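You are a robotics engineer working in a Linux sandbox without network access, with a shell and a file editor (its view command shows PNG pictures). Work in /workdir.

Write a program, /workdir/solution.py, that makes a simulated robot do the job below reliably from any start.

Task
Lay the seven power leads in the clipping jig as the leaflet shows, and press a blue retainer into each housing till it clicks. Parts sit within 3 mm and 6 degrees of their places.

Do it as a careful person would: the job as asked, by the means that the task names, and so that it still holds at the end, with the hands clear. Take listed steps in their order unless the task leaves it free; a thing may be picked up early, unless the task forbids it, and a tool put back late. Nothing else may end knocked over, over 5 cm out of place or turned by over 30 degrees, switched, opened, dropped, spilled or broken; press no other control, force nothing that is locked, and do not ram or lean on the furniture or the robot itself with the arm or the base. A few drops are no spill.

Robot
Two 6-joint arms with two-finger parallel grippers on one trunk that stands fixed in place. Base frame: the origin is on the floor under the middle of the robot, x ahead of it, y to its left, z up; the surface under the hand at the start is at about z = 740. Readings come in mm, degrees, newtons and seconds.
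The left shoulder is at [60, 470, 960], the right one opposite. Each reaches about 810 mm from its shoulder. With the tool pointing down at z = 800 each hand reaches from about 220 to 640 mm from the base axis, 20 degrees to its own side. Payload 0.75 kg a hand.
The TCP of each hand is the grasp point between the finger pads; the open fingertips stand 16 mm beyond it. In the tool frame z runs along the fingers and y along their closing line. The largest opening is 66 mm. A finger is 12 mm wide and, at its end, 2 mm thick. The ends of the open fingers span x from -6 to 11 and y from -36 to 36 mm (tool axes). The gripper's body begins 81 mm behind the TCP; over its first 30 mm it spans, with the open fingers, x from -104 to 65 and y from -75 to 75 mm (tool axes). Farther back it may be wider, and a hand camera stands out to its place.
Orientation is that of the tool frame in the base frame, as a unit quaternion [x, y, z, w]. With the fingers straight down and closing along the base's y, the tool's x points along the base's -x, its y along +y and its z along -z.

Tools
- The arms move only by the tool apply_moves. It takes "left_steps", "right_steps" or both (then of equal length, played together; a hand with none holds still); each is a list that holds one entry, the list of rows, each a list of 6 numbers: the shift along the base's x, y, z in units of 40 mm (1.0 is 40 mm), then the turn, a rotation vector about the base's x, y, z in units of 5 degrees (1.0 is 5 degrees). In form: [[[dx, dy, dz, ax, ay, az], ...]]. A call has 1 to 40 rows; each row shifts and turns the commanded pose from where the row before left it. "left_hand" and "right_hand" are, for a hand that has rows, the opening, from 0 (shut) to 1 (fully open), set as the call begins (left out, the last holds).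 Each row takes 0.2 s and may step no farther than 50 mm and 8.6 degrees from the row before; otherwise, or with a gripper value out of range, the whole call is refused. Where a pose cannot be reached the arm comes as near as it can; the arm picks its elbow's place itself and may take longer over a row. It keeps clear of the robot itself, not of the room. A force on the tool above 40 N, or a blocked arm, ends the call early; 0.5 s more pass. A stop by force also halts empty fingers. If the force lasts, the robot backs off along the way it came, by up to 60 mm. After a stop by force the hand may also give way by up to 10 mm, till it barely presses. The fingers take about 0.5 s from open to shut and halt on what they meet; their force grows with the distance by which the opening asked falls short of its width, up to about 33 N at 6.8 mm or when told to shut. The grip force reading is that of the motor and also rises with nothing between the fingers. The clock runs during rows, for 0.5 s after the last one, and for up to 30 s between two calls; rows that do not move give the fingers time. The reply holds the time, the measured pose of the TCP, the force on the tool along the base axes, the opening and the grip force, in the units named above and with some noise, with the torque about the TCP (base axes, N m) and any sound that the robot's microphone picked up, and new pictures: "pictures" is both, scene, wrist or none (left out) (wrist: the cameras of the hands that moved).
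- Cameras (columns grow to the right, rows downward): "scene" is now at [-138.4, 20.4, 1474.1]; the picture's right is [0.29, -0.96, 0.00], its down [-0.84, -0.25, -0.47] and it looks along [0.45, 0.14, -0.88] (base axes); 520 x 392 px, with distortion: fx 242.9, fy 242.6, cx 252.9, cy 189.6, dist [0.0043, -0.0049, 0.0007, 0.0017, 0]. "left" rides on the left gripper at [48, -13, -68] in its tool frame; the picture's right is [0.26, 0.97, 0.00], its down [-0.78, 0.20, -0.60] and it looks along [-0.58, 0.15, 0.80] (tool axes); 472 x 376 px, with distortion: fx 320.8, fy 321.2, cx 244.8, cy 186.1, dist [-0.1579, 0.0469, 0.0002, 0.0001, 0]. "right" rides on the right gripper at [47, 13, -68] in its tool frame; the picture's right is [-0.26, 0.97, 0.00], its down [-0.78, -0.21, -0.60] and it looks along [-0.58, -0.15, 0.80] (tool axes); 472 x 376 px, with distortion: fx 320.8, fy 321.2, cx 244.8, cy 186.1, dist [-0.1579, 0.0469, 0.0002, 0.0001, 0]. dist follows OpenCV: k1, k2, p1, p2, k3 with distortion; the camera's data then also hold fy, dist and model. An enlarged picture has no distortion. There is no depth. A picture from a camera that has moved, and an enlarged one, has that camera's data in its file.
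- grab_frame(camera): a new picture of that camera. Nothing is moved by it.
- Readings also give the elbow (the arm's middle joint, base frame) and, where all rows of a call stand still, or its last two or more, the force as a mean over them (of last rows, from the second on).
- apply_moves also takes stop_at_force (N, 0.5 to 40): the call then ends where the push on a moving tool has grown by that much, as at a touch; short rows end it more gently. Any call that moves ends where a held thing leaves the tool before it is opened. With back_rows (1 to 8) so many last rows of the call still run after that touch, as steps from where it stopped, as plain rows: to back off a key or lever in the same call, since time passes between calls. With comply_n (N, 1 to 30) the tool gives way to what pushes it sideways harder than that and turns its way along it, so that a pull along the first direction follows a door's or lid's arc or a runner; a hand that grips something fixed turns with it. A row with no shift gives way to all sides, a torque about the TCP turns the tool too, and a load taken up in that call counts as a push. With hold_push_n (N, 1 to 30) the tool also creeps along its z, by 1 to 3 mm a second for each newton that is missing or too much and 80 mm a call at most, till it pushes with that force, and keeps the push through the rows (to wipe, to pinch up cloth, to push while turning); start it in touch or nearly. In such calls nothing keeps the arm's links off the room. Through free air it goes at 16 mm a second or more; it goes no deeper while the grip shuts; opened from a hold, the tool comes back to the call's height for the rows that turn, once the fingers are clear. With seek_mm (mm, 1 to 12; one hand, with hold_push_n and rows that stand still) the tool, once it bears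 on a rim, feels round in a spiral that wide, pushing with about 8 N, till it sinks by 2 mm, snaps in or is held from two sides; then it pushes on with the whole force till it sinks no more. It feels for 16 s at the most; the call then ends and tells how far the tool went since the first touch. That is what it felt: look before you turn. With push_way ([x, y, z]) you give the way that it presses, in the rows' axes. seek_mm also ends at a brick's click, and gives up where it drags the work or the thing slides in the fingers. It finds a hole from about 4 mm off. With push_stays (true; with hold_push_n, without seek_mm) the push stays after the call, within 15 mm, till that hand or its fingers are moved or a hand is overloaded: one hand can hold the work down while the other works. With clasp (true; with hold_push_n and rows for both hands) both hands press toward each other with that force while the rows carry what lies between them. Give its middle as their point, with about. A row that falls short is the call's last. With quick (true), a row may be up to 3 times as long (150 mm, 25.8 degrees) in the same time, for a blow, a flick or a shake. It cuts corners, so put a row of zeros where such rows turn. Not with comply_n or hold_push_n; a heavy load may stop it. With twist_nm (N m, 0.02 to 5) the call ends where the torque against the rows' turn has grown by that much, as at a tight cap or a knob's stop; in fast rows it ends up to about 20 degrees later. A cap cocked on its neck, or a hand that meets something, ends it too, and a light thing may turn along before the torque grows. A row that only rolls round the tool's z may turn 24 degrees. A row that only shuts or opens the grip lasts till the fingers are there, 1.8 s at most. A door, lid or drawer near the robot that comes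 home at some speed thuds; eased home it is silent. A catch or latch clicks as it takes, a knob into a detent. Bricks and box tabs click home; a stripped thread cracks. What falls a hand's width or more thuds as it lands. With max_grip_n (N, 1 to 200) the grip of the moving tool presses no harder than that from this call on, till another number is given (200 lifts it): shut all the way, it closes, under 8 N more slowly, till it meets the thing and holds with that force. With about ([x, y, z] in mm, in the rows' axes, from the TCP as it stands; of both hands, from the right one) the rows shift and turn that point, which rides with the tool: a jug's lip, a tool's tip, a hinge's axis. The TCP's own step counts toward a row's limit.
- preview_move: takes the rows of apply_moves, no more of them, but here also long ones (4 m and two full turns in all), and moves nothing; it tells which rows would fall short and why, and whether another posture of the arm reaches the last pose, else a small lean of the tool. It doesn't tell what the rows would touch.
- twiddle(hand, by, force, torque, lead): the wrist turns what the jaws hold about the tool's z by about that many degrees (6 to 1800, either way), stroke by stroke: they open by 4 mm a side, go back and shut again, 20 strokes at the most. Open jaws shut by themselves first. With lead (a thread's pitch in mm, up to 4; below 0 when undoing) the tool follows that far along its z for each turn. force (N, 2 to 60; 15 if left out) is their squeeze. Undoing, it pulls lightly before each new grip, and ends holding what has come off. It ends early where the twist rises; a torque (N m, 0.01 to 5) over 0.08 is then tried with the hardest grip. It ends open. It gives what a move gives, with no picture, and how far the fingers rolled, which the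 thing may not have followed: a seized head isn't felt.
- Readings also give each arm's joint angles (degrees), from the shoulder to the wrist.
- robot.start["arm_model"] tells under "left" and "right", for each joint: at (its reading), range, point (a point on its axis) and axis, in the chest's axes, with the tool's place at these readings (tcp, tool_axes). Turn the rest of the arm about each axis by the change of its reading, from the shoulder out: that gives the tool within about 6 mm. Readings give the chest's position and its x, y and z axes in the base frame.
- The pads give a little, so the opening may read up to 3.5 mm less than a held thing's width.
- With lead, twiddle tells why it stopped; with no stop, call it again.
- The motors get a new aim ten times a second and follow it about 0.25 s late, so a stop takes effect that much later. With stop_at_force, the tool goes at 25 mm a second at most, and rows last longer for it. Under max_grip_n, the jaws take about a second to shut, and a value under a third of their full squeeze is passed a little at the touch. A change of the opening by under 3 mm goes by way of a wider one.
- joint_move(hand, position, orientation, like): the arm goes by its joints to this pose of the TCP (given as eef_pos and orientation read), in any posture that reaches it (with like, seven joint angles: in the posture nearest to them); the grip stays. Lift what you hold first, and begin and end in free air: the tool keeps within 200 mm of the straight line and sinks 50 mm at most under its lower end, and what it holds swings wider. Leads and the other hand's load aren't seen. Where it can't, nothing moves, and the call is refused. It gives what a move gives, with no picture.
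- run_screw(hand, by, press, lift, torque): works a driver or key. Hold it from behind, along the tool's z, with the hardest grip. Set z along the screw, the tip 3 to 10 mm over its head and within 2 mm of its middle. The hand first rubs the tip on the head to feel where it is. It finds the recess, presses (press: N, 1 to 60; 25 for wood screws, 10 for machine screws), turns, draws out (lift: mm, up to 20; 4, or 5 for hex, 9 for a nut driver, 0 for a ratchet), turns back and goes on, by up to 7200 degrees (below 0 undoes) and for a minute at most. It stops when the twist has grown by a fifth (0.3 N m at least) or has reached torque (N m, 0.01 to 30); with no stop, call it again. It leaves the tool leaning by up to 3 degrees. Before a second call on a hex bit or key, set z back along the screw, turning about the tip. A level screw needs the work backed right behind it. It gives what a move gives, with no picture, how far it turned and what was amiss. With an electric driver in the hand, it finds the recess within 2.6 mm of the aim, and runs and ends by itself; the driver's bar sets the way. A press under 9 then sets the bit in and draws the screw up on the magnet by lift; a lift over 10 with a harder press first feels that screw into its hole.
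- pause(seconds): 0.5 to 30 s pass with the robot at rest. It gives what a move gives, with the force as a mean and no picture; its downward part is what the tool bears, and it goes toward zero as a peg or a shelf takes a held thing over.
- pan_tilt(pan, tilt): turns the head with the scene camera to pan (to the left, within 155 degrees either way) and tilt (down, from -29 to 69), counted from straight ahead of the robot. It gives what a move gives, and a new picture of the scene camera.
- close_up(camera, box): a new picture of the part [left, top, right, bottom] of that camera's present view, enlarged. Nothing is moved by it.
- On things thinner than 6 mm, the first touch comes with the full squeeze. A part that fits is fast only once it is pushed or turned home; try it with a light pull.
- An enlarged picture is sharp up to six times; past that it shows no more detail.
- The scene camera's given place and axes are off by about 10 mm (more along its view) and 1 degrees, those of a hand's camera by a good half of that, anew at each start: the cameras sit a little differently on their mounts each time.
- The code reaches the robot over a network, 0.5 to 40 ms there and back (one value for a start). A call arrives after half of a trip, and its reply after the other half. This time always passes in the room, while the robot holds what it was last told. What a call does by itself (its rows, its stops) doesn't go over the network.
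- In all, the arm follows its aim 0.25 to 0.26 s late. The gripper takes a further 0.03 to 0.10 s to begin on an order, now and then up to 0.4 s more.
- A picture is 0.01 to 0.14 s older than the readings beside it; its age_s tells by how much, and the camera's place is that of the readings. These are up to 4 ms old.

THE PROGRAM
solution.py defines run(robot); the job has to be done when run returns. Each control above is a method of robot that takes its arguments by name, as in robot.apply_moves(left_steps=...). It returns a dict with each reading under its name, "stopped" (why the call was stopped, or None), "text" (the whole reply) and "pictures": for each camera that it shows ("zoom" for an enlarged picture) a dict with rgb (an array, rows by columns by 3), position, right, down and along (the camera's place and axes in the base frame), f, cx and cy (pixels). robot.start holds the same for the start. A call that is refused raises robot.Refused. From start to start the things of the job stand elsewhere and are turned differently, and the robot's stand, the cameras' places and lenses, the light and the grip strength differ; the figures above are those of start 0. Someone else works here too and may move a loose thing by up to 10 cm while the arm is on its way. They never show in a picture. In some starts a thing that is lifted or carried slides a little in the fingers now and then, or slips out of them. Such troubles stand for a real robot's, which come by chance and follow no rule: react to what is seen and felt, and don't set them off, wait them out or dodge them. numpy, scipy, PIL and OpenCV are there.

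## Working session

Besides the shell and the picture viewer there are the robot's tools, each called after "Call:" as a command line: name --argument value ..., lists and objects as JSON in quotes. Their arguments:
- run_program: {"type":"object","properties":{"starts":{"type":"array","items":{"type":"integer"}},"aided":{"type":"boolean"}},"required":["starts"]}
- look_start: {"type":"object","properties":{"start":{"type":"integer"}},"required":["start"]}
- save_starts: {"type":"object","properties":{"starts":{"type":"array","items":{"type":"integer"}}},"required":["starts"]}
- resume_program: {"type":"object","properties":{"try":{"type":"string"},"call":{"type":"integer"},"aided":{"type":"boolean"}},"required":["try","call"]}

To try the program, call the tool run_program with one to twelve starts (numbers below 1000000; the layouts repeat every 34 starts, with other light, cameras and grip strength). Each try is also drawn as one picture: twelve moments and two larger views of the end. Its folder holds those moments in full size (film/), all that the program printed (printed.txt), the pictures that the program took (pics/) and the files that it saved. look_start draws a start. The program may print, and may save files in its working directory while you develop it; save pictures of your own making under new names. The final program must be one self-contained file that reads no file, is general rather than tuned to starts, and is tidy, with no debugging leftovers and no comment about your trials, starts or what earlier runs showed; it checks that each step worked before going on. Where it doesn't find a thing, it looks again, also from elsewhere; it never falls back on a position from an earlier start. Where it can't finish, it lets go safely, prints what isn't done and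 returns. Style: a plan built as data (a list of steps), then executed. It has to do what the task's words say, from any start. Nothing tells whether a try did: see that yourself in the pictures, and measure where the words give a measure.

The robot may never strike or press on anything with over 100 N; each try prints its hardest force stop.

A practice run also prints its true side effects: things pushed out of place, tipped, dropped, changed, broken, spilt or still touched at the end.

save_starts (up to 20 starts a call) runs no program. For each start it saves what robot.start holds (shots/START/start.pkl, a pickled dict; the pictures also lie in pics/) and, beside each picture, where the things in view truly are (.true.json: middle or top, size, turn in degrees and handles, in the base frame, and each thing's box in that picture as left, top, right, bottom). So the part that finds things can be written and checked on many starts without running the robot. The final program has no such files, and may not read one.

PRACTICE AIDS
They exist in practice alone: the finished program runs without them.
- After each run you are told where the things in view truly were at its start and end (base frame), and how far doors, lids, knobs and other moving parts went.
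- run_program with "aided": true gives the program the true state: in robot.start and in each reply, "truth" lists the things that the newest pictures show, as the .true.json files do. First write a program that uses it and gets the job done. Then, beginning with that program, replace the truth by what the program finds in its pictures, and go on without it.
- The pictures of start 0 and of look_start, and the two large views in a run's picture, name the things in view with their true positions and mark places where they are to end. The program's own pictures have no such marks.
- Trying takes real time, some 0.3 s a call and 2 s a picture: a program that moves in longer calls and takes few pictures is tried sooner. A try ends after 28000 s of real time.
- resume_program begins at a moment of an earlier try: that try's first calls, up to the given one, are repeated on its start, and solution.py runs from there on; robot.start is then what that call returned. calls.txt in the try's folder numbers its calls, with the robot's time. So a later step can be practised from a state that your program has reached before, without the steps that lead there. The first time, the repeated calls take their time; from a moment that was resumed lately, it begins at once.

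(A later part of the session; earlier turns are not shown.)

```bash
cd /workdir/dev; cat src/4_arm.py src/5_ways.py
```

```text
# ---------------------------------------------------------------- the arms

SIDES = {"left": 1, "right": -1}
UPPER_ARM, FOREARM, WRIST_TO_TCP = np.array([60.0, 0, 300]), 300.0, 199.75
JOINT_AXES = (2, 1, 1, 0, 1, 0)
JOINT_RANGES = np.array([(-170, -99, 2, -170, -100, -170), (170, 67, 172, 170, 121, 170)])
FULL_STRETCH = 604.0                # from shoulder to wrist
STRAIGHT_WRIST = np.array([0, 0, 0, 0, 60, 0])
CRUISE = 80                         # the fingertips' height for swings
FLANGE = frame(np.array([[0, 0, 1], [0, 1, 0], [-1, 0, 0]]), (WRIST_TO_TCP, 0, 0))
DOWN = turn("y", 180)


def shoulder(side):
    return np.array([60, 470 * SIDES[side], 960])


def reading_signs(side):
    return np.array([-1, 1, 1, -1, 1, -1]) if side == "left" else np.ones(6)


def links(side, angles):
    """The poses of the six links and of the tool in the base frame."""
    steps = (shift(*shoulder(side)) @ turn("z", angles[0]), turn("y", angles[1]),
             shift(*UPPER_ARM) @ turn("y", angles[2] - 90), shift(FOREARM) @ turn("x", angles[3]),
             turn("y", angles[4]), turn("x", angles[5]), FLANGE)
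    poses = [steps[0]]
    for step in steps[1:]:
        poses.append(poses[-1] @ step)
    return poses


def joint_angles(side, pose, near):
    """The joint angles, with the wrist in the posture nearest to `near`, that come closest to a tool pose."""
    wrist = pose @ inverse(FLANGE)
    x, y, z = wrist[:3, 3] - shoulder(side)
    upper, knee = np.linalg.norm(UPPER_ARM), np.arctan2(UPPER_ARM[0], UPPER_ARM[2])
    span = np.clip(np.linalg.norm((x, y, z)), 100, FULL_STRETCH)
    lift = np.arctan2(np.hypot(x, y), z) - np.arccos((upper ** 2 + span ** 2 - FOREARM ** 2) / (2 * upper * span))
    bend = np.pi - np.arccos((upper ** 2 + FOREARM ** 2 - span ** 2) / (2 * upper * FOREARM))
    arm = np.degrees([np.arctan2(y, x), lift - knee, bend + knee])
    rest = inverse(turn("z", arm[0]) @ turn("y", arm[1] + arm[2] - 90)) @ wrist
    hand = np.degrees([np.arctan2(rest[1, 0], -rest[2, 0]), np.arccos(rest[0, 0].clip(-1, 1)),
                       np.arctan2(rest[0, 1], rest[0, 2])])
    changes = [(option - near[3:] + 180) % 360 - 180 for option in (hand, hand * (1, -1, 1) + (180, 0, 180))]
    return np.r_[arm, near[3:] + min(changes, key=np.linalg.norm)]


def stated_pose(side, reply):
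    return frame(Rotation.from_quat(reply[side + "_orientation"]).as_matrix(), reply[side + "_eef_pos"])


def read_angles(side, reply):
    """The joint angles, refined by the tool's pose and the elbow's place, which are read more finely."""
    told, tool = np.delete(reply[side + "_joint angles"], 2) * reading_signs(side), stated_pose(side, reply)

    def misfit(angles):
        poses = links(side, angles)
        return np.r_[difference(tool, poses[-1]) / (0.08, 0.08, 0.08, 0.05, 0.05, 0.05), (angles - told) / 0.04,
                     (poses[2][:3, 3] - reply[side + "_elbow"]) / 0.08]

    return told - np.linalg.lstsq(slopes(misfit, told), misfit(told), rcond=None)[0]


def between(start, end, share):
    """Interpolates two tool poses, with the fingertips on a straight line."""
    start, end = start @ shift(z=TIP), end @ shift(z=TIP)
    return start @ motion(difference(start, end) * share) @ shift(z=-TIP)


class Hand:
    """One arm. It learns, from what its camera sees, how its true pose departs from its readings."""

    # the jig's pose, the joints' zeros, the give of four joints under the hand's weight, the tool's seat
    FIRST_DOUBT = spread(14, 14, 2, 0.1, 0.1, 0.8, 1, 1, 1, 2.5, 2.5, 2.5, 0.4, 0.4, 1, 1, 3, 3, 3, 0.7, 0.7, 0.7)
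    DRIFT = spread(0, 0, 0, 0, 0, 0, 0.03, 0.03, 0.04, 0.1, 0.1, 0.1, 0, 0, 0, 0, 0.15, 0.15, 0.15, 0, 0, 0)
    # where each joint comes to rest beside its aim, after rising and after falling
    USUAL_LAGS = np.array([[-0.2, 0.2], [0.3, 1.8], [0, 0.8], [-0.15, 0.15], [-0.1, 0.2], [-0.1, 0.1]])

    def __init__(self, robot, side):
        self.robot, self.side = robot, side
        self.errors, self.doubt = np.zeros(22), self.FIRST_DOUBT.copy()
        self.base = np.eye(4)       # the base frame in the jig's frame, as the scene camera saw it
        self.lags = self.USUAL_LAGS.copy()
        self.snapped = False        # whether the last sound of a retainer was that of snapping in
        self.note(robot.start)
        self.aim, self.last_seen = self.angles, self.angles
        self.parked = False
        self.eye = inverse(stated_pose(side, robot.start)) @ Picture(robot.start["pictures"][side]).pose
        self.load = None            # the kind of the thing that is held
        self.grip = None            # its pose in the tool's frame

    def note(self, reply):
        self.reply, self.angles = reply, read_angles(self.side, reply)
        self.opening = reply[self.side + "_gripper_width"]
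        self.listen(reply)

    def listen(self, reply):
        heard = str(reply.get("heard", ""))
        if "snap" in heard or "pop" in heard:
            self.snapped = heard.rfind("snap") > heard.rfind("pop")

    # ---- true poses

    def offsets(self, angles, errors):
        poses = links(self.side, angles)
        weight = carry(poses[5], (100, 0, 0))
        levers = [np.cross(weight - poses[j][:3, 3], (0, 0, -1)) @ poses[j][:3, JOINT_AXES[j]] for j in range(1, 5)]
        return errors[6:12] + np.r_[0, errors[12:16] * (levers - np.array([450, 330, 0, 40])) / (200, 200, 60, 60), 0]

    def pose_at(self, angles, errors):
        tool = links(self.side, angles + self.offsets(angles, errors))[-1]
        return motion(errors[:6]) @ self.base @ tool @ motion(errors[16:])

    @property
    def pose(self):
        return self.pose_at(self.angles, self.errors)

    @property
    def holding(self):
        return self.load is not None and self.load.width - 7 < self.opening < self.load.width + 4

    def nominal(self, pose):
        return inverse(motion(self.errors[:6]) @ self.base) @ pose @ inverse(motion(self.errors[16:]))

    def angles_for(self, pose, near):
        offsets = self.offsets(near, self.errors)
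        bent = joint_angles(self.side, self.nominal(pose), near + offsets)
        return bent - self.offsets(bent - offsets, self.errors)

    def stretch(self, pose):
        return np.linalg.norm(carry(self.nominal(pose), (0, 0, -WRIST_TO_TCP)) - shoulder(self.side))

    def strain(self, pose):
        """How awkward a tool pose is: near full stretch, with the wrist in line or bent hard, or out of reach."""
        stretch = self.stretch(pose)
        if stretch > FULL_STRETCH - 1:
            return np.inf
        bend = joint_angles(self.side, self.nominal(pose), STRAIGHT_WRIST)[4]
        return (max(0, stretch - 578) ** 2 / 40 + max(0, 22 - abs(bend)) ** 2 / 30 + max(0, abs(bend) - 100) ** 2 / 5
                + max(0, 230 - stretch))

    # ---- moving

    def trace(self, start, poses, pace):
        """Joint angles, one set for each row, along straight lines through the poses."""
        path, here = [start], self.pose_at(start, self.errors)
        for there in poses:
            change = difference(here @ shift(z=TIP), there @ shift(z=TIP))
            rows = np.ceil(max(np.linalg.norm(change[:3]) / pace, np.linalg.norm(change[3:]) / 4, 1))
            for share in np.arange(1, rows + 1) / rows:
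                angles = self.angles_for(between(here, there, share), path[-1])
                count = int(np.abs(angles - path[-1]).max() // 8) + 1
                path += list(np.linspace(path[-1], angles, count + 1)[1:])
            here = there
        return path[1:]

    def move(self, *poses, pace=20, **options):
        """Goes through the poses, aiming past each joint's friction, and eases into the last."""
        path = self.trace(self.angles, poses, pace)
        before = path[-2] if len(path) > 1 else self.angles
        if distance(links(self.side, before)[-1], links(self.side, path[-1])[-1]) > 4:
            path[-1:] = [before + share * (path[-1] - before) for share in (0.55, 0.85, 0.96, 1)]
        at, lags, ways, aims = self.angles, self.angles - self.aim, np.full(6, -1), []
        for angles in path:
            goes = np.abs(angles - at) > 0.03
            ways, at = np.where(goes, angles < at, ways), np.where(goes, angles, at)
            lags = np.where(ways < 0, lags, self.lags[range(6), ways])
            aims.append(at - lags)
        self.send(aims, **options)
        return path[-1], ways

    def send(self, aims, **options):
        for first in range(0, len(aims), 40):
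            poses = [links(self.side, angles)[-1] for angles in [self.aim] + aims[first:first + 40]]
            rows = [np.r_[(b - a)[:3, 3] / 40, Rotation.from_matrix(b[:3, :3] @ a[:3, :3].T).as_rotvec(degrees=True) / 5]
                    for a, b in zip(poses, poses[1:])]
            self.note(self.robot.apply_moves(**{self.side + "_steps": [np.array(rows).tolist()]}, **options))
            self.aim, self.parked = aims[first:first + 40][-1], False
            if self.reply["stopped"]:
                self.aim = self.angles
                raise Setback(f"the {self.side} hand was stopped: {self.reply['stopped']}")

    def glide(self, *poses, pace=20):
        """A move through free air, from which the joints' lags are learnt."""
        wanted, ways = self.move(*poses, pace=pace)
        misses = np.where(ways < 0, 0, self.angles - wanted).clip(-0.6, 0.6)
        self.lags += misses[:, None] * np.where(ways[:, None] == (0, 1), 0.6, 0.3)

    def relax(self):
        """Aims at the middle of each joint's friction, so that the hand neither presses nor creeps."""
        self.send([self.angles - self.lags.mean(1)])

    def settle(self, pose, tolerance, tries=6):
        """Corrects till the fingertips are within the tolerance, given along the jig's axes; tells if they are."""
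        for attempt in range(tries + 1):
            if (np.abs(carry(self.pose, (0, 0, TIP)) - carry(pose, (0, 0, TIP))) < tolerance).all():
                return True
            if attempt < tries:
                self.glide(pose, pace=4)
        return False

    def swing(self, angles):
        """Goes by the joints; both ends have to be well above the table."""
        pose = links(self.side, angles)[-1]
        self.note(self.robot.joint_move(hand=self.side, position=pose[:3, 3].tolist(),
                                        orientation=Rotation.from_matrix(pose[:3, :3]).as_quat().tolist(),
                                        like=np.insert(angles * reading_signs(self.side), 2, 0).tolist()))
        self.aim, self.parked = joint_angles(self.side, pose, self.angles), False
        if self.reply["stopped"]:
            raise Setback(f"the {self.side} hand was stopped: {self.reply['stopped']}")

    def swing_to(self, *poses):
        """Swings to above the first pose, in a posture from which the joints can follow all the others."""
        height = carry(poses[0], (0, 0, TIP))[2]
        backward = poses[-2::-1] + (shift(z=max(0, CRUISE - height)) @ poses[0],)
        paths = [np.array(self.trace(self.angles_for(poses[-1], np.array([0, 0, 0, roll, bend, spin])), backward, 30))
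                 for roll, bend, spin in ((0, 60, 0), (0, -60, 0), (180, 60, 180), (-180, 60, -180))]
        excess = [max(0, (path - JOINT_RANGES[1]).max(), (JOINT_RANGES[0] - path).max()) for path in paths]
        self.rise()
        self.swing(paths[np.argmin(excess)][-1])

    def rise(self):
        height = carry(self.pose, (0, 0, TIP))[2]
        if height < CRUISE - 10:
            self.glide(shift(z=CRUISE - height) @ self.pose, pace=25)

    def park(self):
        if not self.parked:
            self.rise()
            self.swing(joint_angles(self.side, shift(330, 480 * SIDES[self.side], 930) @ DOWN, STRAIGHT_WRIST))
            self.parked = True

    def fingers(self, opening, rows=2):
        parked = self.parked
        self.send([self.aim] * rows, **{self.side + "_hand": min(opening / FULL_OPENING, 1)})
        self.parked = parked

    # ---- seeing

    def look(self, others=()):
        """A picture from the hand's camera; `others` are the (shape, pose) of things known to be in view."""
        reply = self.robot.grab_frame(camera=self.side)
        self.listen(reply)
        picture = Picture(reply["pictures"][self.side])
        picture.pose = self.pose @ self.eye
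        own = [(FINGERS[side], shift(y=side * self.opening / 2)) for side in (-1, 1)]
        own += [(self.load.shape, self.grip)] if self.load else []
        picture.screens = ([(shape, inverse(self.eye) @ pose) for shape, pose in own]
                           + [(shape, inverse(picture.pose) @ pose) for shape, pose in others])
        self.doubt = self.doubt + self.DRIFT * (0.2 + np.abs(self.angles - self.last_seen).sum() / 30)
        self.last_seen = self.angles
        return picture

    def observe(self, picture, shape, pose, own_doubt, least, blurs=()):
        """Fits a shape expected at a pose; if the picture bears it out, learns from it and tells its pose."""
        def seen(errors):
            return inverse(self.pose_at(self.angles, errors) @ self.eye) @ pose

        prior = seen(self.errors)
        jacobian = slopes(lambda errors: difference(prior, seen(errors)), self.errors)
        doubt = jacobian @ self.doubt @ jacobian.T + own_doubt
        found = fit(picture, shape, prior, doubt, blurs)
        if not found.holds(least):
            return None
        gain = self.doubt @ jacobian.T @ np.linalg.inv(doubt)
        change = gain @ found.change
        self.errors = self.errors + change
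        self.doubt = self.doubt - gain @ (doubt - found.doubt) @ gain.T + spread(*0.08 * change)
        picture.pose = self.pose @ self.eye
        return picture.pose @ found.pose

    def find_fingers(self):
        """Measures where the camera sits by the outline of the open fingers; tells how well that went."""
        picture, outline = self.look(), Outline(self.opening)
        picture.screens = []
        prior = inverse(self.eye)
        found = fit(picture, outline, prior, camera_doubt(prior, 6, 0.35), blurs=(15, 9, 5, 2))
        if found.support > 0.8:
            self.eye = inverse(found.pose)
        return found.support > 0.8


class Outline:
    """The outline of both fingers, which nothing hides."""

    def __init__(self, opening):
        self.edges = np.vstack([FINGERS[side].edges + (0, side * opening / 2, 0) for side in (-1, 1)])

    @staticmethod
    def hides(points, _eye):
        return np.zeros(len(points), bool)


# ---------------------------------------------------------------- choosing a hand and a grip

RELAY_COST = 20                     # of putting a thing down on the way and taking it anew


@dataclass(eq=False)
class Thing:
    kind: Kind
    pose: np.ndarray
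    cost: float = 0.0               # grows with the doubt that it is one


@dataclass
class Way:
    """How a hand takes a thing to a place."""
    cost: float
    hand: Hand
    grasp: np.ndarray               # the tool's pose in the thing's frame
    skew: np.ndarray                # the turn that the closing fingers give the thing, to gain reach
    end: np.ndarray                 # the thing's pose when it is let go
    relay: bool = False


def grasp_pose(kind, pitch, yaw=0):
    half_x, half_z = TIP_HALF_WIDTH * np.cos(np.radians(pitch)), TIP_HALF_WIDTH * np.sin(np.radians(pitch))
    x = np.mean(kind.grip_x) if kind.wired else kind.grip_x[1] - half_x
    return shift(x, 0, kind.grip_z + half_z) @ turn("z", yaw) @ turn("y", -pitch) @ DOWN @ shift(z=-TIP)


def grasps(kind, relay):
    """The costs and poses of the grasps for the last leg, or of those for a relay, which may also be reversed."""
    options = [(rank + 6 * (pitch > 50), grasp_pose(kind, pitch)) for rank, pitch in enumerate(kind.pitches)]
    if relay:
        options += [(8, grasp_pose(kind, pitch, yaw)) for pitch, yaw in ((10, 0), (10, 180), (30, 180), (50, 180))]
    return options


def skews(kind):
    pivot = shift(np.mean(kind.grip_x))
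    return [(2 * abs(yaw), pivot @ turn("z", yaw) @ inverse(pivot)) for yaw in (0, -8, 8, -16, 16)]


def leaning(nest, inner=np.eye(4)):
    """The costs and poses at which a part may be let go in a nest: a housing that leans a little falls back flat."""
    def leant(roll):
        edge = shift(18, -11 * np.sign(roll))
        return shift(18) @ turn("z", np.clip(roll, -1.5, 1.5)) @ shift(-18) @ edge @ turn("x", roll) @ inverse(edge)

    return [(2.5 * abs(roll), nest_pose(nest) @ leant(roll) @ inner) for roll in (0, -3, 3, -6, 6, -9, 9, -12, 12)]


def easiest(hand, choices, grasp):
    """Of (cost, pose) choices sorted by cost, the one that is easiest for a hand with this grasp."""
    best = (np.inf, choices[0][1])
    for cost, pose in choices:
        if cost < best[0]:
            best = min(best, (cost + hand.strain(pose @ grasp), pose), key=lambda choice: choice[0])
    return best


def best_way(hands, kind, start, ends, relay=False):
    """The easiest way to take a thing from its start to one of the (cost, pose) ends."""
    starts, ways = [(cost, start @ skew) for cost, skew in skews(kind)], []
    for hand, (cost, grasp) in product(hands, grasps(kind, relay)):
        (first, turned), (last, end) = easiest(hand, starts, grasp), easiest(hand, ends, grasp)
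        ways.append(Way(cost + first + last, hand, grasp, inverse(start) @ turned, end, relay))
    return min(ways, key=lambda way: way.cost)


def viewpoint(hand, point, height, yaw, pitch):
    """A tool pose within reach, near the given yaw and pitch, from which the camera looks at a point."""
    for lean in leans_toward(hand, point, yaw, pitch):
        eye = carry(lean, hand.eye[:3, 3])
        sight = lean[:3, :3] @ (-0.4, 0, 0.92)
        pose = shift(*point + sight * (height - carry(lean, (0, 0, TIP))[2] + eye[2]) / sight[2] - eye) @ lean
        if hand.stretch(pose) < 585:
            break
    return pose


def leans_toward(hand, point, yaw, pitch):
    """Tool orientations, from the given one to the one that reaches farthest toward a point."""
    toward = np.array(point) - carry(hand.base, shoulder(hand.side))
    bearing = np.degrees(np.arctan2(toward[1], toward[0]))
    return [turn("z", yaw + share * (bearing - yaw)) @ turn("y", -pitch - share * (50 - pitch)) @ DOWN
            for share in np.linspace(0, 1, 21)]
```

```bash
cd /workdir/dev; cat src/6_job.py
```

```text
# ---------------------------------------------------------------- the job

EMPTY, LAID, STARTED, CLIPPED = range(4)        # a nest's states; started: its retainer is in, but has not clicked
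CARRY_HEIGHT = 28                   # of a carried thing's underside
LANE = -85                          # things are carried to their nests along this x, over the flat plate
FIXED = spread(0.05, 0.05, 0.05, 0.02, 0.02, 0.02)
ON_A_SURFACE = spread(3, 3, 0.25, 0.4, 0.4, 5)
IN_A_NEST = spread(0.5, 0.4, 0.1, 0.2, 0.2, 1)
ANYHOW = spread(3, 3, 1.5, 8, 8, 6)
IN_THE_FINGERS = spread(2.5, 1, 2.5, 3, 8, 4)


def at_height(pose, height):
    return shift(z=height - pose[2, 3]) @ pose


def levelled(pose):
    return shift(*pose[:3, 3]) @ turn("z", heading(pose))


def tilt(pose):
    return np.degrees(np.arccos(pose[2, 2].clip(-1, 1)))


def along_sight(picture, pose, deviation):
    """The covariance of a pose that is in doubt along the camera's line of sight."""
    sight = np.r_[carry(inverse(pose), picture.pose[:3, 3]), 0, 0, 0]
    return np.outer(sight, sight) * deviation ** 2 / (sight @ sight)


class Job:
    def __init__(self, robot):
        self.robot = robot
        self.hands = [Hand(robot, side) for side in SIDES]
        self.scene_pose = None
        self.states = dict.fromkeys(NESTS, EMPTY)
        self.loose = None           # the things that lie about; None while a survey is due
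        self.taken = []             # the things as they lay when they were picked up
        self.misses = []            # where a thing was expected and not found

    def furniture(self):
        """The shapes and poses of the parts in the jig."""
        return ([(HOUSING, nest_pose(nest)) for nest in NESTS if self.states[nest] >= LAID]
                + [(RETAINER, nest_pose(nest) @ SEATED) for nest in NESTS if self.states[nest] >= STARTED])

    def make_way(self, hand):
        for other in self.hands:
            if other is not hand:
                other.park()

    def nearer_hand(self, point):
        return min(self.hands, key=lambda hand: np.linalg.norm(carry(hand.base, shoulder(hand.side)) - point))

    # ---- finding things

    def survey(self):
        """Finds the jig and the loose things with the head's camera."""
        self.make_way(None)
        wide = Picture(self.robot.pan_tilt(pan=3, tilt=50)["pictures"]["scene"])
        middle = np.rint(wide.pixels(carry(inverse(wide.pose), (450, 70, TABLE_IN_BASE)))).astype(int).tolist()
        corners = product(range(middle[0] - 165, middle[0] + 150, 108), (middle[1] - 81, middle[1]))
        picture = stitch([self.robot.close_up(camera="scene", box=[u, v, u + 112, v + 84])["pictures"]["zoom"]
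                          for u, v in corners])
        if self.scene_pose is None:
            jig, self.scene_pose = locate_jig(picture)
            for hand in self.hands:
                hand.base = inverse(jig)
        picture.pose, self.loose = self.scene_pose, []
        self.take_stock(Overhead(picture, (-380, 270), (-450, 450)))

    def take_stock(self, overhead):
        for kind in (LEAD, CLIP):
            known = ([pose for shape, pose in self.furniture() if shape is kind.shape]
                     + [thing.pose for thing in self.loose if thing.kind is kind])
            for score, pose in sightings(overhead, kind):
                if all(kind.apart(pose, other) > 17 for other in known):
                    misses = sum(miss.kind is kind and kind.apart(pose, miss.pose) < 12 for miss in self.misses)
                    self.loose.append(Thing(kind, pose, 60 * max(0, 0.7 - score) + 30 * misses))

    def calibrate(self, side):
        """Learns where a hand and its camera truly are, from the fingers and from views of the jig."""
        hand, sign = self.hands[list(SIDES).index(side)], SIDES[side]
        self.make_way(None)
        hand.fingers(FULL_OPENING)
        if not hand.find_fingers():
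            raise Setback(f"the {side} hand's camera does not show its fingers")
        for height, y, yaw, pitch, blurs in ((190, 40, 0, 10, (15, 9, 5, 2)), (100, 110, -15, 20, (9, 5, 2)),
                                             (90, 30, 20, 35, (5, 2)), (80, 80, 0, 30, (5, 2))):
            hand.swing_to(viewpoint(hand, (-30, sign * y, 0), height, yaw * sign, pitch))
            hand.fingers(FULL_OPENING, rows=1)
            if hand.observe(hand.look(), JIG, np.eye(4), FIXED, 0.5, blurs) is None:
                raise Setback(f"the {side} hand's camera does not show the jig")

    def spot(self, hand, thing):
        """The pose of a thing that lies near its expected place, from a picture of the hand's camera."""
        kind, picture = thing.kind, hand.look(self.furniture())
        x, y, _ = carry(thing.pose, kind.shape.middle)
        guesses = [pose for _, pose in sightings(Overhead(picture, (x - 70, x + 70), (y - 70, y + 70)), kind)
                   if kind.apart(pose, thing.pose) < 25] + [thing.pose]
        fits = [fit(picture, kind.shape, inverse(picture.pose) @ pose, ANYHOW + along_sight(picture, pose, 6), (5, 2))
                for pose in guesses]
        found = max(fits, key=lambda found: found.holds(0.6) * found.support)
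        if not found.holds(0.6):
            self.misses.append(thing)
            raise Setback(f"the {kind.name} is not where it was seen")
        pose = picture.pose @ found.pose
        lift = min((height - pose[2, 3] for height in kind.heights(*carry(pose, kind.shape.middle)[:2])), key=abs)
        if tilt(pose) < 7 and abs(lift) < 4.5:
            sight = pose[:3, 3] - picture.pose[:3, 3]
            resting = hand.observe(picture, kind.shape, shift(*sight * lift / sight[2]) @ levelled(pose), ON_A_SURFACE,
                                   found.support - 0.12)
            if resting is not None:
                return levelled(resting)
        return pose

    # ---- choosing what to fetch, and how

    def choose(self, kind, nest, ends):
        """The thing to fetch for a nest, such that the others that still need one are well served too."""
        things = [thing for thing in self.loose if thing.kind is kind]
        if not things:
            raise Setback(f"no loose {kind.name} is to be seen")
        nests = [nest] + [n for n in NESTS if n != nest and self.states[n] <= self.states[nest]]
        costs = []
        for n in nests:
            limit = best_way(self.hands, kind, ends(n)[0][1] @ shift(-60), ends(n)).cost + RELAY_COST
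            costs.append([min(best_way(self.hands, kind, thing.pose, ends(n)).cost, limit, 500) + thing.cost
                          + (distance(thing.pose, nest_pose(n)) / 120) ** 2 - 1000 * (n == nest) for thing in things])
        return things[linear_sum_assignment(costs)[1][0]]

    def free_spots(self, thing):
        """Poses at which a thing may be put down for a while."""
        kind, others = thing.kind, [other for other in self.loose if other is not thing]
        vacated = [gone for gone in self.taken if tilt(gone.pose) < 0.01 and ground(*gone.pose[:2, 3]) < 0]
        if kind.wired:
            lanes = [y for y in range(-120, 121, 10)
                     if all(abs(y - n * NEST_PITCH) > 35 for n in NESTS if self.states[n] >= LAID)]
            spots = [shift(LANE, y) for y in lanes] + [gone.pose for gone in vacated if gone.kind is kind]
        else:
            spots = [shift(*carry(gone.pose, (gone.kind.shape.middle[0], 0, 0))) @ turn("z", yaw) @ shift(-kind.shape.middle[0])
                     for gone in vacated for yaw in range(-60, 61, 30)]
        return [spot for spot in spots if all(kind.apart(spot, other.pose) > (50 if kind.wired else 30) for other in others)]

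    def plan_way(self, thing, ends):
        """The easiest way to one of the ends, or the first leg of a relay where that is easier."""
        way = best_way(self.hands, thing.kind, thing.pose, ends)
        if way.cost > RELAY_COST:
            spots = [(best_way(self.hands, thing.kind, spot, ends).cost + RELAY_COST, spot) for spot in self.free_spots(thing)]
            if spots:
                relay = best_way(self.hands, thing.kind, thing.pose, sorted(spots, key=lambda spot: spot[0]), relay=True)
                way = min(way, relay, key=lambda way: way.cost)
        if way.cost == np.inf:
            self.misses.append(thing)
            raise Setback(f"no hand can take that {thing.kind.name} to its place")
        return way

    # ---- handling things

    def fetch(self, kind, nest, ends):
        """Brings a thing to the lane before a nest; tells the way by which it is to go on."""
        if self.loose is None:
            self.survey()
        for _ in range(6):
            thing = self.choose(kind, nest, ends)
            way = self.plan_way(thing, ends(nest))
            if self.approach(thing, way):
                self.pick(thing, way)
                way.hand.glide(*(pose @ inverse(way.hand.grip) for pose in self.route(thing.pose, way)))
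                if not way.relay:
                    return way
                self.put_down(way.hand, way.end)
        raise Setback(f"no {kind.name} could be brought to the jig")

    @staticmethod
    def route(start, way):
        """The poses through which a thing is carried."""
        start, end = at_height(start, CARRY_HEIGHT), at_height(way.end, CARRY_HEIGHT)
        return [start, shift(min(0, LANE - start[0, 3])) @ start, end if way.relay else shift(LANE - end[0, 3]) @ end]

    def approach(self, thing, way):
        """Brings the open hand before a thing and looks at it; tells whether the way still suits it."""
        hand, expected = way.hand, thing.pose
        self.make_way(hand)
        view = thing.pose @ way.skew @ way.grasp @ shift(z=-45)
        hand.swing_to(view, *(pose @ way.grasp for pose in self.route(thing.pose @ way.skew, way) + [way.end]))
        hand.move(view, **{hand.side + "_hand": 0.8})
        thing.pose = self.spot(hand, thing)
        return (hand.strain(thing.pose @ way.skew @ way.grasp) < hand.strain(expected @ way.skew @ way.grasp) + 8
                and np.linalg.norm(difference(expected, thing.pose)[3:]) < 25)

    def pick(self, thing, way):
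        hand, kind = way.hand, thing.kind

        def grasp():
            pose = thing.pose @ way.skew @ way.grasp
            corners = carry(pose, block((-TIP_HALF_WIDTH, TIP_HALF_WIDTH), (-16, 16), (TIP,)))
            return shift(z=max(0, ground(*thing.pose[:2, 3]) + 1 - corners[:, 2].min())) @ pose

        hand.move(grasp() @ shift(z=-25), **{hand.side + "_hand": (kind.width + 9) / FULL_OPENING})
        hand.glide(shift(z=1) @ grasp(), pace=8)
        hand.settle(grasp(), (1.5, 2, 1.5))
        doubt = spread(1, 1, 0.25, 0.4, 0.4, 1.5) if tilt(thing.pose) < 0.01 else spread(1.5, 1.5, 1.5, 3, 3, 3)
        seen = hand.observe(hand.look(self.furniture()), kind.shape, thing.pose, doubt, 0.5)
        if seen is None:
            raise Setback(f"the {kind.name} is not between the fingers")
        thing.pose = levelled(seen) if tilt(thing.pose) < 0.01 else seen
        hand.settle(grasp(), (1, 1.5, 0.9))
        hand.load, hand.grip = kind, inverse(hand.pose) @ thing.pose @ way.skew
        self.loose.remove(thing)
        self.taken.append(thing)
        hand.fingers(0, rows=4)
        if not hand.holding:
            raise Setback(f"the fingers did not close on the {kind.name}")
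        hand.glide(shift(z=CARRY_HEIGHT - thing.pose[2, 3]) @ hand.pose, pace=10)
        self.check_grip(hand, hand.look())

    @staticmethod
    def check_grip(hand, picture):
        """Measures how the load sits in the fingers."""
        found = fit(picture, hand.load.shape, inverse(hand.eye) @ hand.grip, IN_THE_FINGERS, blurs=(5, 2))
        if not hand.holding or not found.holds(0.5):
            raise Setback(f"the {hand.load.name} is not seen in the fingers")
        hand.grip = hand.eye @ found.pose

    def take_bearings(self, hand):
        """One look at the jig and at the load."""
        picture = hand.look(self.furniture())
        if hand.observe(picture, JIG, np.eye(4), FIXED, 0.5, (5, 2)) is None:
            raise Setback(f"the {hand.side} hand's camera does not show the jig")
        if hand.load:
            self.check_grip(hand, picture)
        return picture

    def put_down(self, hand, pose):
        kind = hand.load
        hand.glide(shift(z=10) @ pose @ inverse(hand.grip), pace=10)
        self.check_grip(hand, hand.look())
        hand.settle(shift(z=5) @ pose @ inverse(hand.grip), (2, 2, 1.5))
        hand.move(pose @ inverse(hand.grip), pace=3)
        hand.relax()
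        self.let_go(hand)
        self.loose.append(Thing(kind, pose))

    @staticmethod
    def let_go(hand):
        """Opens the fingers where they are and draws them back."""
        width, hand.load = hand.load.width, None
        hand.fingers(width + 14, rows=3)
        hand.move(hand.pose @ shift(z=-40), pace=10)

    # ---- the steps

    def lay(self, nest):
        """Lays a lead in a nest."""
        way = self.fetch(LEAD, nest, leaning)
        hand = way.hand

        def tool(x, z):
            return shift(x, 0, z) @ way.end @ inverse(hand.grip)

        hand.glide(tool(-10, 20), pace=15)
        self.take_bearings(hand)
        hand.glide(tool(-4, 12), pace=8)
        for _ in range(4):
            hand.settle(tool(-0.6, 9), (0.8, 0.9, 1.5))
            hand.move(tool(-0.3, -1.5), pace=3)
            if (hand.pose @ hand.grip - way.end)[2, 3] < 1.5:
                break
        hand.relax()
        self.let_go(hand)
        hand.fingers(50, rows=1)
        self.examine(hand, nest)
        if self.states[nest] < LAID:
            raise Setback(f"the lead does not sit in nest {nest}")

    def clip(self, nest):
        """Presses a retainer into the housing in a nest till it clicks."""
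        if self.states[nest] == STARTED:
            self.inspect(nest)
        if self.states[nest] == LAID:
            self.insert(nest)
        if self.states[nest] == STARTED:
            self.press(nest)
        if self.states[nest] != CLIPPED:
            raise Setback(f"no retainer has clicked home in nest {nest}")

    def insert(self, nest):
        way = self.fetch(CLIP, nest, lambda n: leaning(n, SEATED))
        hand = way.hand

        def tool(x, z=0.2):
            return way.end @ shift(x, 0, z) @ inverse(hand.grip)

        def depth():
            return (inverse(way.end) @ hand.pose @ hand.grip)[0, 3]

        self.take_bearings(hand)
        hand.snapped = False
        for _ in range(4):
            hand.glide(tool(-20, 1), pace=8)
            hand.observe(self.take_bearings(hand), HOUSING, nest_pose(nest), IN_A_NEST, 0.45)
            hand.settle(tool(-14.5), (1, 0.6, 0.6), tries=8)
            hand.move(tool(-6), pace=2)
            if depth() < -9.5:
                hand.move(tool(-3), pace=2)
            if depth() > -9.5:
                break
        else:
            hand.glide(tool(-20, 1), pace=8)
            raise Setback(f"the retainer does not enter the housing in nest {nest}")
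        self.states[nest] = STARTED
        self.push_home(hand, tool)
        self.let_go(hand)
        self.confirm_click(hand, nest)

    def press(self, nest):
        """Pushes a started retainer home with the shut fingertips."""
        back = carry(nest_pose(nest) @ SEATED, (-9, 0, 4))
        hand = self.nearer_hand(back)
        poses = [shift(*back) @ lean @ shift(TIP_HALF_WIDTH, 0, -TIP) for lean in leans_toward(hand, back, 0, 35)]
        pose = min(poses[:14], key=lambda pose: hand.strain(shift(6) @ pose) + abs(heading(pose @ DOWN)) / 5)
        self.make_way(hand)
        hand.swing_to(shift(-20, 0, 30) @ pose, pose)
        hand.glide(shift(-20, 0, 30) @ pose)
        self.take_bearings(hand)
        hand.fingers(0)
        hand.glide(shift(-16, 0, 1) @ pose, pace=8)
        hand.settle(shift(-12) @ pose, (2, 1, 1))
        hand.snapped = False
        self.push_home(hand, lambda x: shift(x) @ pose)
        hand.move(shift(-10) @ pose, shift(-20, 0, 35) @ pose, pace=10)
        self.confirm_click(hand, nest)

    @staticmethod
    def push_home(hand, tool):
        """Aims ever farther past the seat, which the soft arm turns into force, till just beyond the click."""
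        for x in (0, 2, 4, 6, 8):
            done = hand.snapped
            hand.move(tool(x), pace=2)
            if done:
                return

    def confirm_click(self, hand, nest):
        hand.fingers(50, rows=1)
        if hand.snapped:
            self.states[nest] = CLIPPED
        self.examine(hand, nest)

    def inspect(self, nest):
        """Looks closely at what a nest holds."""
        point = carry(nest_pose(nest), (5, 0, 0))
        hand = self.nearer_hand(point)
        pose = viewpoint(hand, point, 45, 0, 30)
        self.make_way(hand)
        if hand.parked or distance(hand.pose, pose) > 100:
            hand.swing_to(pose)
        hand.move(pose, **{hand.side + "_hand": 0.8})
        self.examine(hand, nest)

    def examine(self, hand, nest):
        """Sets a nest's state by a picture from where the hand is."""
        picture, state = self.take_bearings(hand), EMPTY
        housing = fit(picture, HOUSING, inverse(picture.pose) @ nest_pose(nest), spread(1.5, 1, 1.5, 4, 4, 2), (5, 2))
        if housing.holds(0.55) and (np.abs(housing.change) < (2, 1.5, 1.8, 4, 4, 4)).all():
            state = LAID
            picture.screens.append((HOUSING, housing.pose))
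            retainer = fit(picture, RETAINER, housing.pose @ SEATED, spread(4, 0.4, 0.4, 1, 2, 2), (5, 2))
            if retainer.holds(0.55) and retainer.change[0] > -11 and picture.is_blue(carry(retainer.pose, (-6, 0, 8))):
                state = CLIPPED if self.states[nest] == CLIPPED and retainer.change[0] > -1.5 else STARTED
        if state < min(self.states[nest], STARTED) or state == EMPTY:
            self.loose = None
        self.states[nest] = state

    # ---- setbacks

    def recover(self):
        """Frees both hands after a setback: a held thing is put down where there is room."""
        for hand in self.hands:
            hand.lags = hand.USUAL_LAGS.copy()
            if hand.holding:
                pose, origin = hand.pose @ hand.grip, self.taken[-1].pose
                if not any(distance(pose, nest_pose(nest)) < 14 for nest in NESTS):
                    hand.glide(*(at_height(at, CARRY_HEIGHT) @ inverse(hand.grip) for at in (pose, origin)))
                    hand.move(origin @ inverse(hand.grip), pace=6)
                    hand.relax()
            if hand.load:
                self.let_go(hand)
        self.loose = None

    def plan(self):
        """The steps that are left: leads first, the nests farthest to either side first."""
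        order = sorted(NESTS, key=lambda nest: -abs(carry(inverse(self.hands[0].base), (0, nest * NEST_PITCH, 0))[1]))
        across = sorted(NESTS, reverse=order[-1] > order[0])
        return ([("lay", nest) for nest in order if self.states[nest] < LAID]
                + [("clip", nest) for nest in across if self.states[nest] < CLIPPED]
                + [("inspect", nest) for nest in across[::-1]])


PREPARATION = [("survey",), ("calibrate", "right"), ("calibrate", "left")]


def execute(job, steps, attempts=4):
    """Runs each step till it works or its attempts are used up; tells whether all of them worked."""
    worked = True
    for action, *arguments in steps:
        for _ in range(attempts):
            try:
                getattr(job, action)(*arguments)
                break
            except (Setback, job.robot.Refused) as trouble:
                print(f"{action}: {trouble}")
                with suppress(Setback, job.robot.Refused):
                    job.recover()
        else:
            worked = False
    return worked


def run(robot):
    job = Job(robot)
    if execute(job, PREPARATION):
        for _ in range(3):
            if min(job.states.values()) < CLIPPED:
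                execute(job, job.plan())
    execute(job, [("make_way", None)])
    for nest, state in job.states.items():
        if state < CLIPPED:
            print(f"not done: nest {nest + 4} from the right lacks its {'retainer' if state else 'lead and retainer'}")
```

```bash
cd /workdir/dev; cat hooks.py dbg.py build.sh ev.sh replay.py; cat lagfit.py; ls; ls ../runs ../runs/016_start5 | head -60
```

```text
# ======== development hooks
import os, traceback, functools
MOVES=[];LOG=[];ROBOT=[None];NFIT=[0]
def say(*a): print('%6.1f'%(ROBOT[0].clock),*a)
NAMES={id(JIG):'jig',id(HOUSING):'hou',id(RETAINER):'ret'}
class Spy:
    def __init__(s,r): s._r=r;s.start=r.start;s.Refused=r.Refused;s.clock=0;s.n=0
    def __getattr__(s,name):
        def call(**kw):
            try: r=getattr(s._r,name)(**kw)
            except s.Refused as e:
                LOG.append((name,kw,str(e)));say('  !! refused',name,e);raise
            s.n+=1;s.clock=r.get('clock',s.clock)
            LOG.append((name,kw,dict(r,pictures={c:{k:v for k,v in d.items() if k!='rgb'} for c,d in r.get('pictures',{}).items()})))
            for k in (r if name!='preview_move' else ()):
                if k not in s.start and k not in('stopped','pictures','truth') and 'allow' not in k and 'mean' not in k and 'times' not in k and k not in('taken','stops so far') and not k.startswith('stopped'): say('  !!',k,r[k])
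            if r.get('stopped'): say('  !! stopped',r['stopped'])
            return r
        return call
KEEP=True
_fit=fit
def fit(picture,shape,prior,doubt,*a,**k):
    f=_fit(picture,shape,prior,doubt,*a,**k);NFIT[0]+=1
    say('   fit#%d'%NFIT[0],'call',ROBOT[0].n,NAMES.get(id(shape),'fingers'),'sup %.2f/%d'%(f.support,f.edges),'d',f.change,'chi %.1f'%np.sqrt(f.change@np.linalg.solve(doubt,f.change)))
    if not OFFLINE or os.environ.get('DRAW'): cv2.imwrite('fit%03d.jpg'%NFIT[0],sketch(picture,[(shape,f.pose)],2 if picture.size[0]<600 else 1))
    return f
_move=Hand.move
def move(s,*poses,**k):
    q0,a0=s.angles,s.aim;out=_move(s,*poses,**k);MOVES.append((s.side,ROBOT[0].clock,q0,a0,out[0],out[1],s.angles,s.aim,k.get('pace',20),sys._getframe(1).f_code.co_name))
    tip=carry(s.pose,(0,0,TIP))
    say('  mv',s.side[0],'tip',tip.round(1),'err',tip-carry(poses[-1],(0,0,TIP)),'F',np.round(s.reply[s.side+'_force']),'w',s.opening,*(['held',difference(np.eye(4),s.pose@s.grip).round(1)] if s.load else []))
    return out
Hand.move=move
def traced(cls,name):
    f=getattr(cls,name)
    def g(s,*a,**k):
        say(name,*[x.side if isinstance(x,Hand) else x.name if isinstance(x,Kind) else difference(np.eye(4),x).round()[[0,1,2,5]] if isinstance(x,np.ndarray) and x.shape==(4,4) else x for x in a if not isinstance(x,Picture)],'call',ROBOT[0].n)
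        return f(s,*a,**k)
    setattr(cls,name,g)
for n in ('survey','calibrate','lay','clip','put_down','recover','inspect','press','insert','scan'):
    if hasattr(Job,n): traced(Job,n)
_app=Job.approach
def approach(s,thing,way):
    say('approach',way.hand.side,thing.kind.name,difference(np.eye(4),thing.pose).round(),'cost %.1f'%way.cost,'grasp',difference(DOWN,way.grasp)[3:].round(),'skew',round(heading(way.skew)),'end',difference(np.eye(4),way.end).round(),'RELAY'*way.relay,'stretch %.0f %.0f'%(way.hand.stretch(thing.pose@way.skew@way.grasp),way.hand.stretch(way.end@way.grasp)),'call',ROBOT[0].n)
    r=_app(s,thing,way);say('   spotted',difference(np.eye(4),thing.pose),r);return r
Job.approach=approach
_ex=Job.examine
def examine(s,hand,nest):
    _ex(s,hand,nest);say('examined',nest,s.states[nest])
Job.examine=examine
_obs=Hand.observe
def observe(s,picture,shape,*a,**k):
    p=_obs(s,picture,shape,*a,**k)
    if shape is not JIG and p is not None: say('   seen',difference(np.eye(4),p))
    return p
Hand.observe=observe
_sight=sightings
def sightings(o,kind,*a,**k):
    r=_sight(o,kind,*a,**k);say('   sight',kind.name,*['%.2f(%.0f,%.0f,%.0f)'%(s,*T[:2,3],heading(T)) for s,T in r]);return r
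_run=run;_init=Job.__init__;JOB=[None]
def init(s,r): JOB[0]=s;_init(s,r)
Job.__init__=init
OFFLINE=False
def run(robot):
    ROBOT[0]=Spy(robot)
    try: _run(ROBOT[0])
    except Exception: traceback.print_exc(file=sys.stdout)
    for h in JOB[0].hands: say(h.side,'errors',h.errors,'\nlags',h.lags.ravel())
    say('END',JOB[0].states,'calls',ROBOT[0].n)
    print('\n'*700)
    if not OFFLINE: pickle.dump((robot.start,LOG),open('log.pkl','wb'));pickle.dump(MOVES,open('moves.pkl','wb'))
import pickle, json, sys, time
np.set_printoptions(suppress=True,precision=2,linewidth=170)
def sketch(p,items,sc=2,gamma=0.7,crop=None):
    im=((p.soft[...,::-1].clip(0,255)/255.)**gamma*255).astype(np.uint8)
    im=cv2.resize(im,None,fx=sc,fy=sc,interpolation=cv2.INTER_CUBIC)
    for (shape,T),col in zip(items,[(0,0,255),(0,200,0),(255,0,255),(0,255,255)]*19):
        for a,b in p.pixels(carry(T,p.visible_edges(shape,T))):
            f=lambda u:tuple(np.round(((u+0.5)*sc-0.5)*16).astype(int).tolist())
            cv2.line(im,f(a),f(b),col,1,cv2.LINE_AA,4)
    return im
#!/bin/bash
cd /workdir/dev
if [ "$1" = final ]; then cat src/*.py > ../solution.py; else cat src/*.py dbg.py hooks.py $1 > ../solution.py; fi
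python3 -c "
import ast;ast.parse(open('/workdir/solution.py').read())"
#!/bin/bash
# events of a run: ev.sh DIR [max lines]
grep -E '^[a-z_]+: |!!|approach|examined|END|Trace|Error|not done' $1/printed.txt | grep -v 'heard snap' | cut -c1-170 | head -${2:-40}
"""python3 dev/replay.py RUN [upto-call] : reruns the current sources against a run's recorded replies"""
import glob,sys,os
src=''.join(open(f).read() for f in sorted(glob.glob('/workdir/dev/src/*.py'))+['/workdir/dev/dbg.py','/workdir/dev/hooks.py'])
def setup(run_dir,own=False):
    g={'__name__':'sol'}
    text=open(run_dir+'/solution.py').read() if own else src
    open('/tmp/sol.py','w').write(text);exec(compile(text,'/tmp/sol.py','exec'),g);g['OFFLINE']=True
    return g
def load_pics(run_dir,log):
    import cv2
    files=[f for f in sorted(glob.glob(run_dir+'/pics/*.png'),key=lambda f:int(os.path.basename(f).split('_')[0])) if not os.path.basename(f).startswith('000_')]
    slots=[(c,d) for n,k,r in log if not isinstance(r,str) for c,d in r.get('pictures',{}).items()]
    assert len(files)==len(slots),(len(files),len(slots))
    for f,(c,d) in zip(files,slots):
        assert f.endswith(c+'.png')
        d['file']=f
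        if 'rgb' not in d: d['rgb']=cv2.imread(f)[...,::-1]
class Done(BaseException): pass
def play(run_dir,upto=10**9,own=False,quiet=False,patch=None):
    g=setup(run_dir,own)
    if patch: patch(g)
    start,log=g['pickle'].load(open(run_dir+'/log.pkl','rb'))
    load_pics(run_dir,log)
    class Fake:
        Refused=type('Refused',(Exception,),{})
        def __init__(s): s.start=start;s.i=0
        def __getattr__(s,n):
            def call(**k):
                if s.i>=min(upto,len(log)) or log[s.i][0]!=n: raise Done
                s.i+=1
                if isinstance(log[s.i-1][2],str): raise s.Refused(log[s.i-1][2])
                return log[s.i-1][2]
            return call
    if quiet: g['say']=lambda *a:None
    try: g['run'](Fake())
    except Done: pass
    return g,g['JOB'][0],log
if __name__=='__main__': play(sys.argv[1],int(sys.argv[2]) if len(sys.argv)>2 else 10**9)
import sys,pickle,numpy as np
sys.path.insert(0,'/workdir/dev')
import replay
g=replay.setup('',False);globals().update(g)
def levers(side,q):
    P=links(side,q);w=carry(P[5],(100,0,0))
    return np.array([np.cross(w-P[j][:3,3],(0,0,-1))@P[j][:3,JOINT_AXES[j]] for j in range(6)])
def rob(A,y,s):
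    w=np.ones(len(y))
    for i in range(20):
        c=np.linalg.lstsq(A*w[:,None],y*w,rcond=None)[0];r=y-A@c;w=1/np.sqrt(1+(r/s)**2)
    return c,1.48*np.median(np.abs(r))
for run in sys.argv[1:]:
  for side in('left','right'):
    mv=[m for m in pickle.load(open(f'runs/{run}/moves.pkl','rb')) if m[0]==side and m[1]<330 and m[9] in('glide','approach','pick','let_go')]
    if len(mv)<25: continue
    print(run,side,len(mv),'max q1 %.1f aim %.1f'%(max(m[6][1] for m in mv),max(m[7][1] for m in mv)))
    L=np.array([levers(side,m[6]) for m in mv]);Y=np.array([m[6]-m[7] for m in mv]);S=np.array([m[5]*2-1 for m in mv]);D=np.array([abs(m[6]-m[2]) for m in mv])
    o=[]
    for j in range(6):
        k=(S[:,j]>=-1)&(D[:,j]>0.3);s=S[k,j];l=(L[k,j]-[0,500,270,0,0,0][j])/100
        A=np.c_[s*0+1,s,l,l*s] if j in(1,2) else np.c_[s*0+1,s,l] if j in(3,4) else np.c_[s*0+1,s]
        c,sd=rob(A,Y[k,j],0.15);o.append('j%d %s %.2f'%(j,c.round(2),sd))
    print('  ',' | '.join(o))
    start,log=pickle.load(open(f'runs/{run}/log.pkl','rb'))
    byclock={r['clock']:r for n,k,r in log if n=='apply_moves' and not isinstance(r,str)}
    tau=[]
    for m in mv:
        r=byclock[m[1]];P=links(side,m[6]);F=np.array(r[side+'_force']);M=np.array(r[side+'_torque'])*1000
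        tau.append([(np.cross(P[6][:3,3]-P[j][:3,3],F)+M)@P[j][:3,JOINT_AXES[j]]/1000 for j in range(6)])
    tau=np.array(tau)
    print('   Nm/deg',[rob(np.c_[Y[:,j],L[:,j]/100,np.ones(len(Y))],tau[:,j],0.3)[0].round(2).tolist() for j in range(6)])
build.sh
calfing.py
calshape.py
dbg.py
e1.py
e2.py
ev.sh
hooks.py
kin.py
lagfit.py
lagplot.py
lib0.py
mont.py
replay.py
shapes.py
src
src_v1
t_scene.py
top.py
vis.py
../runs:
002_start0
003_start0
004_start0
005_start0
006_start0
007_start0
008_start10
008_start14
008_start17
008_start5
008_start7
008_start8
009_start5
010_start5
011_start14
012_start5
013_start5
014_start5
015_start5
016_start0
016_start13
016_start5
016_start6
017_start6
018_start13

../runs/016_start5:
calls.txt
film
film.png
fit001.jpg
fit002.jpg
fit003.jpg
fit004.jpg
fit005.jpg
fit006.jpg
fit007.jpg
fit008.jpg
fit009.jpg
fit010.jpg
fit011.jpg
fit012.jpg
fit013.jpg
fit014.jpg
fit015.jpg
fit016.jpg
fit017.jpg
fit018.jpg
fit019.jpg
fit020.jpg
fit021.jpg
fit022.jpg
fit023.jpg
fit024.jpg
fit025.jpg
fit026.jpg
fit027.jpg
fit028.jpg
fit029.jpg
```

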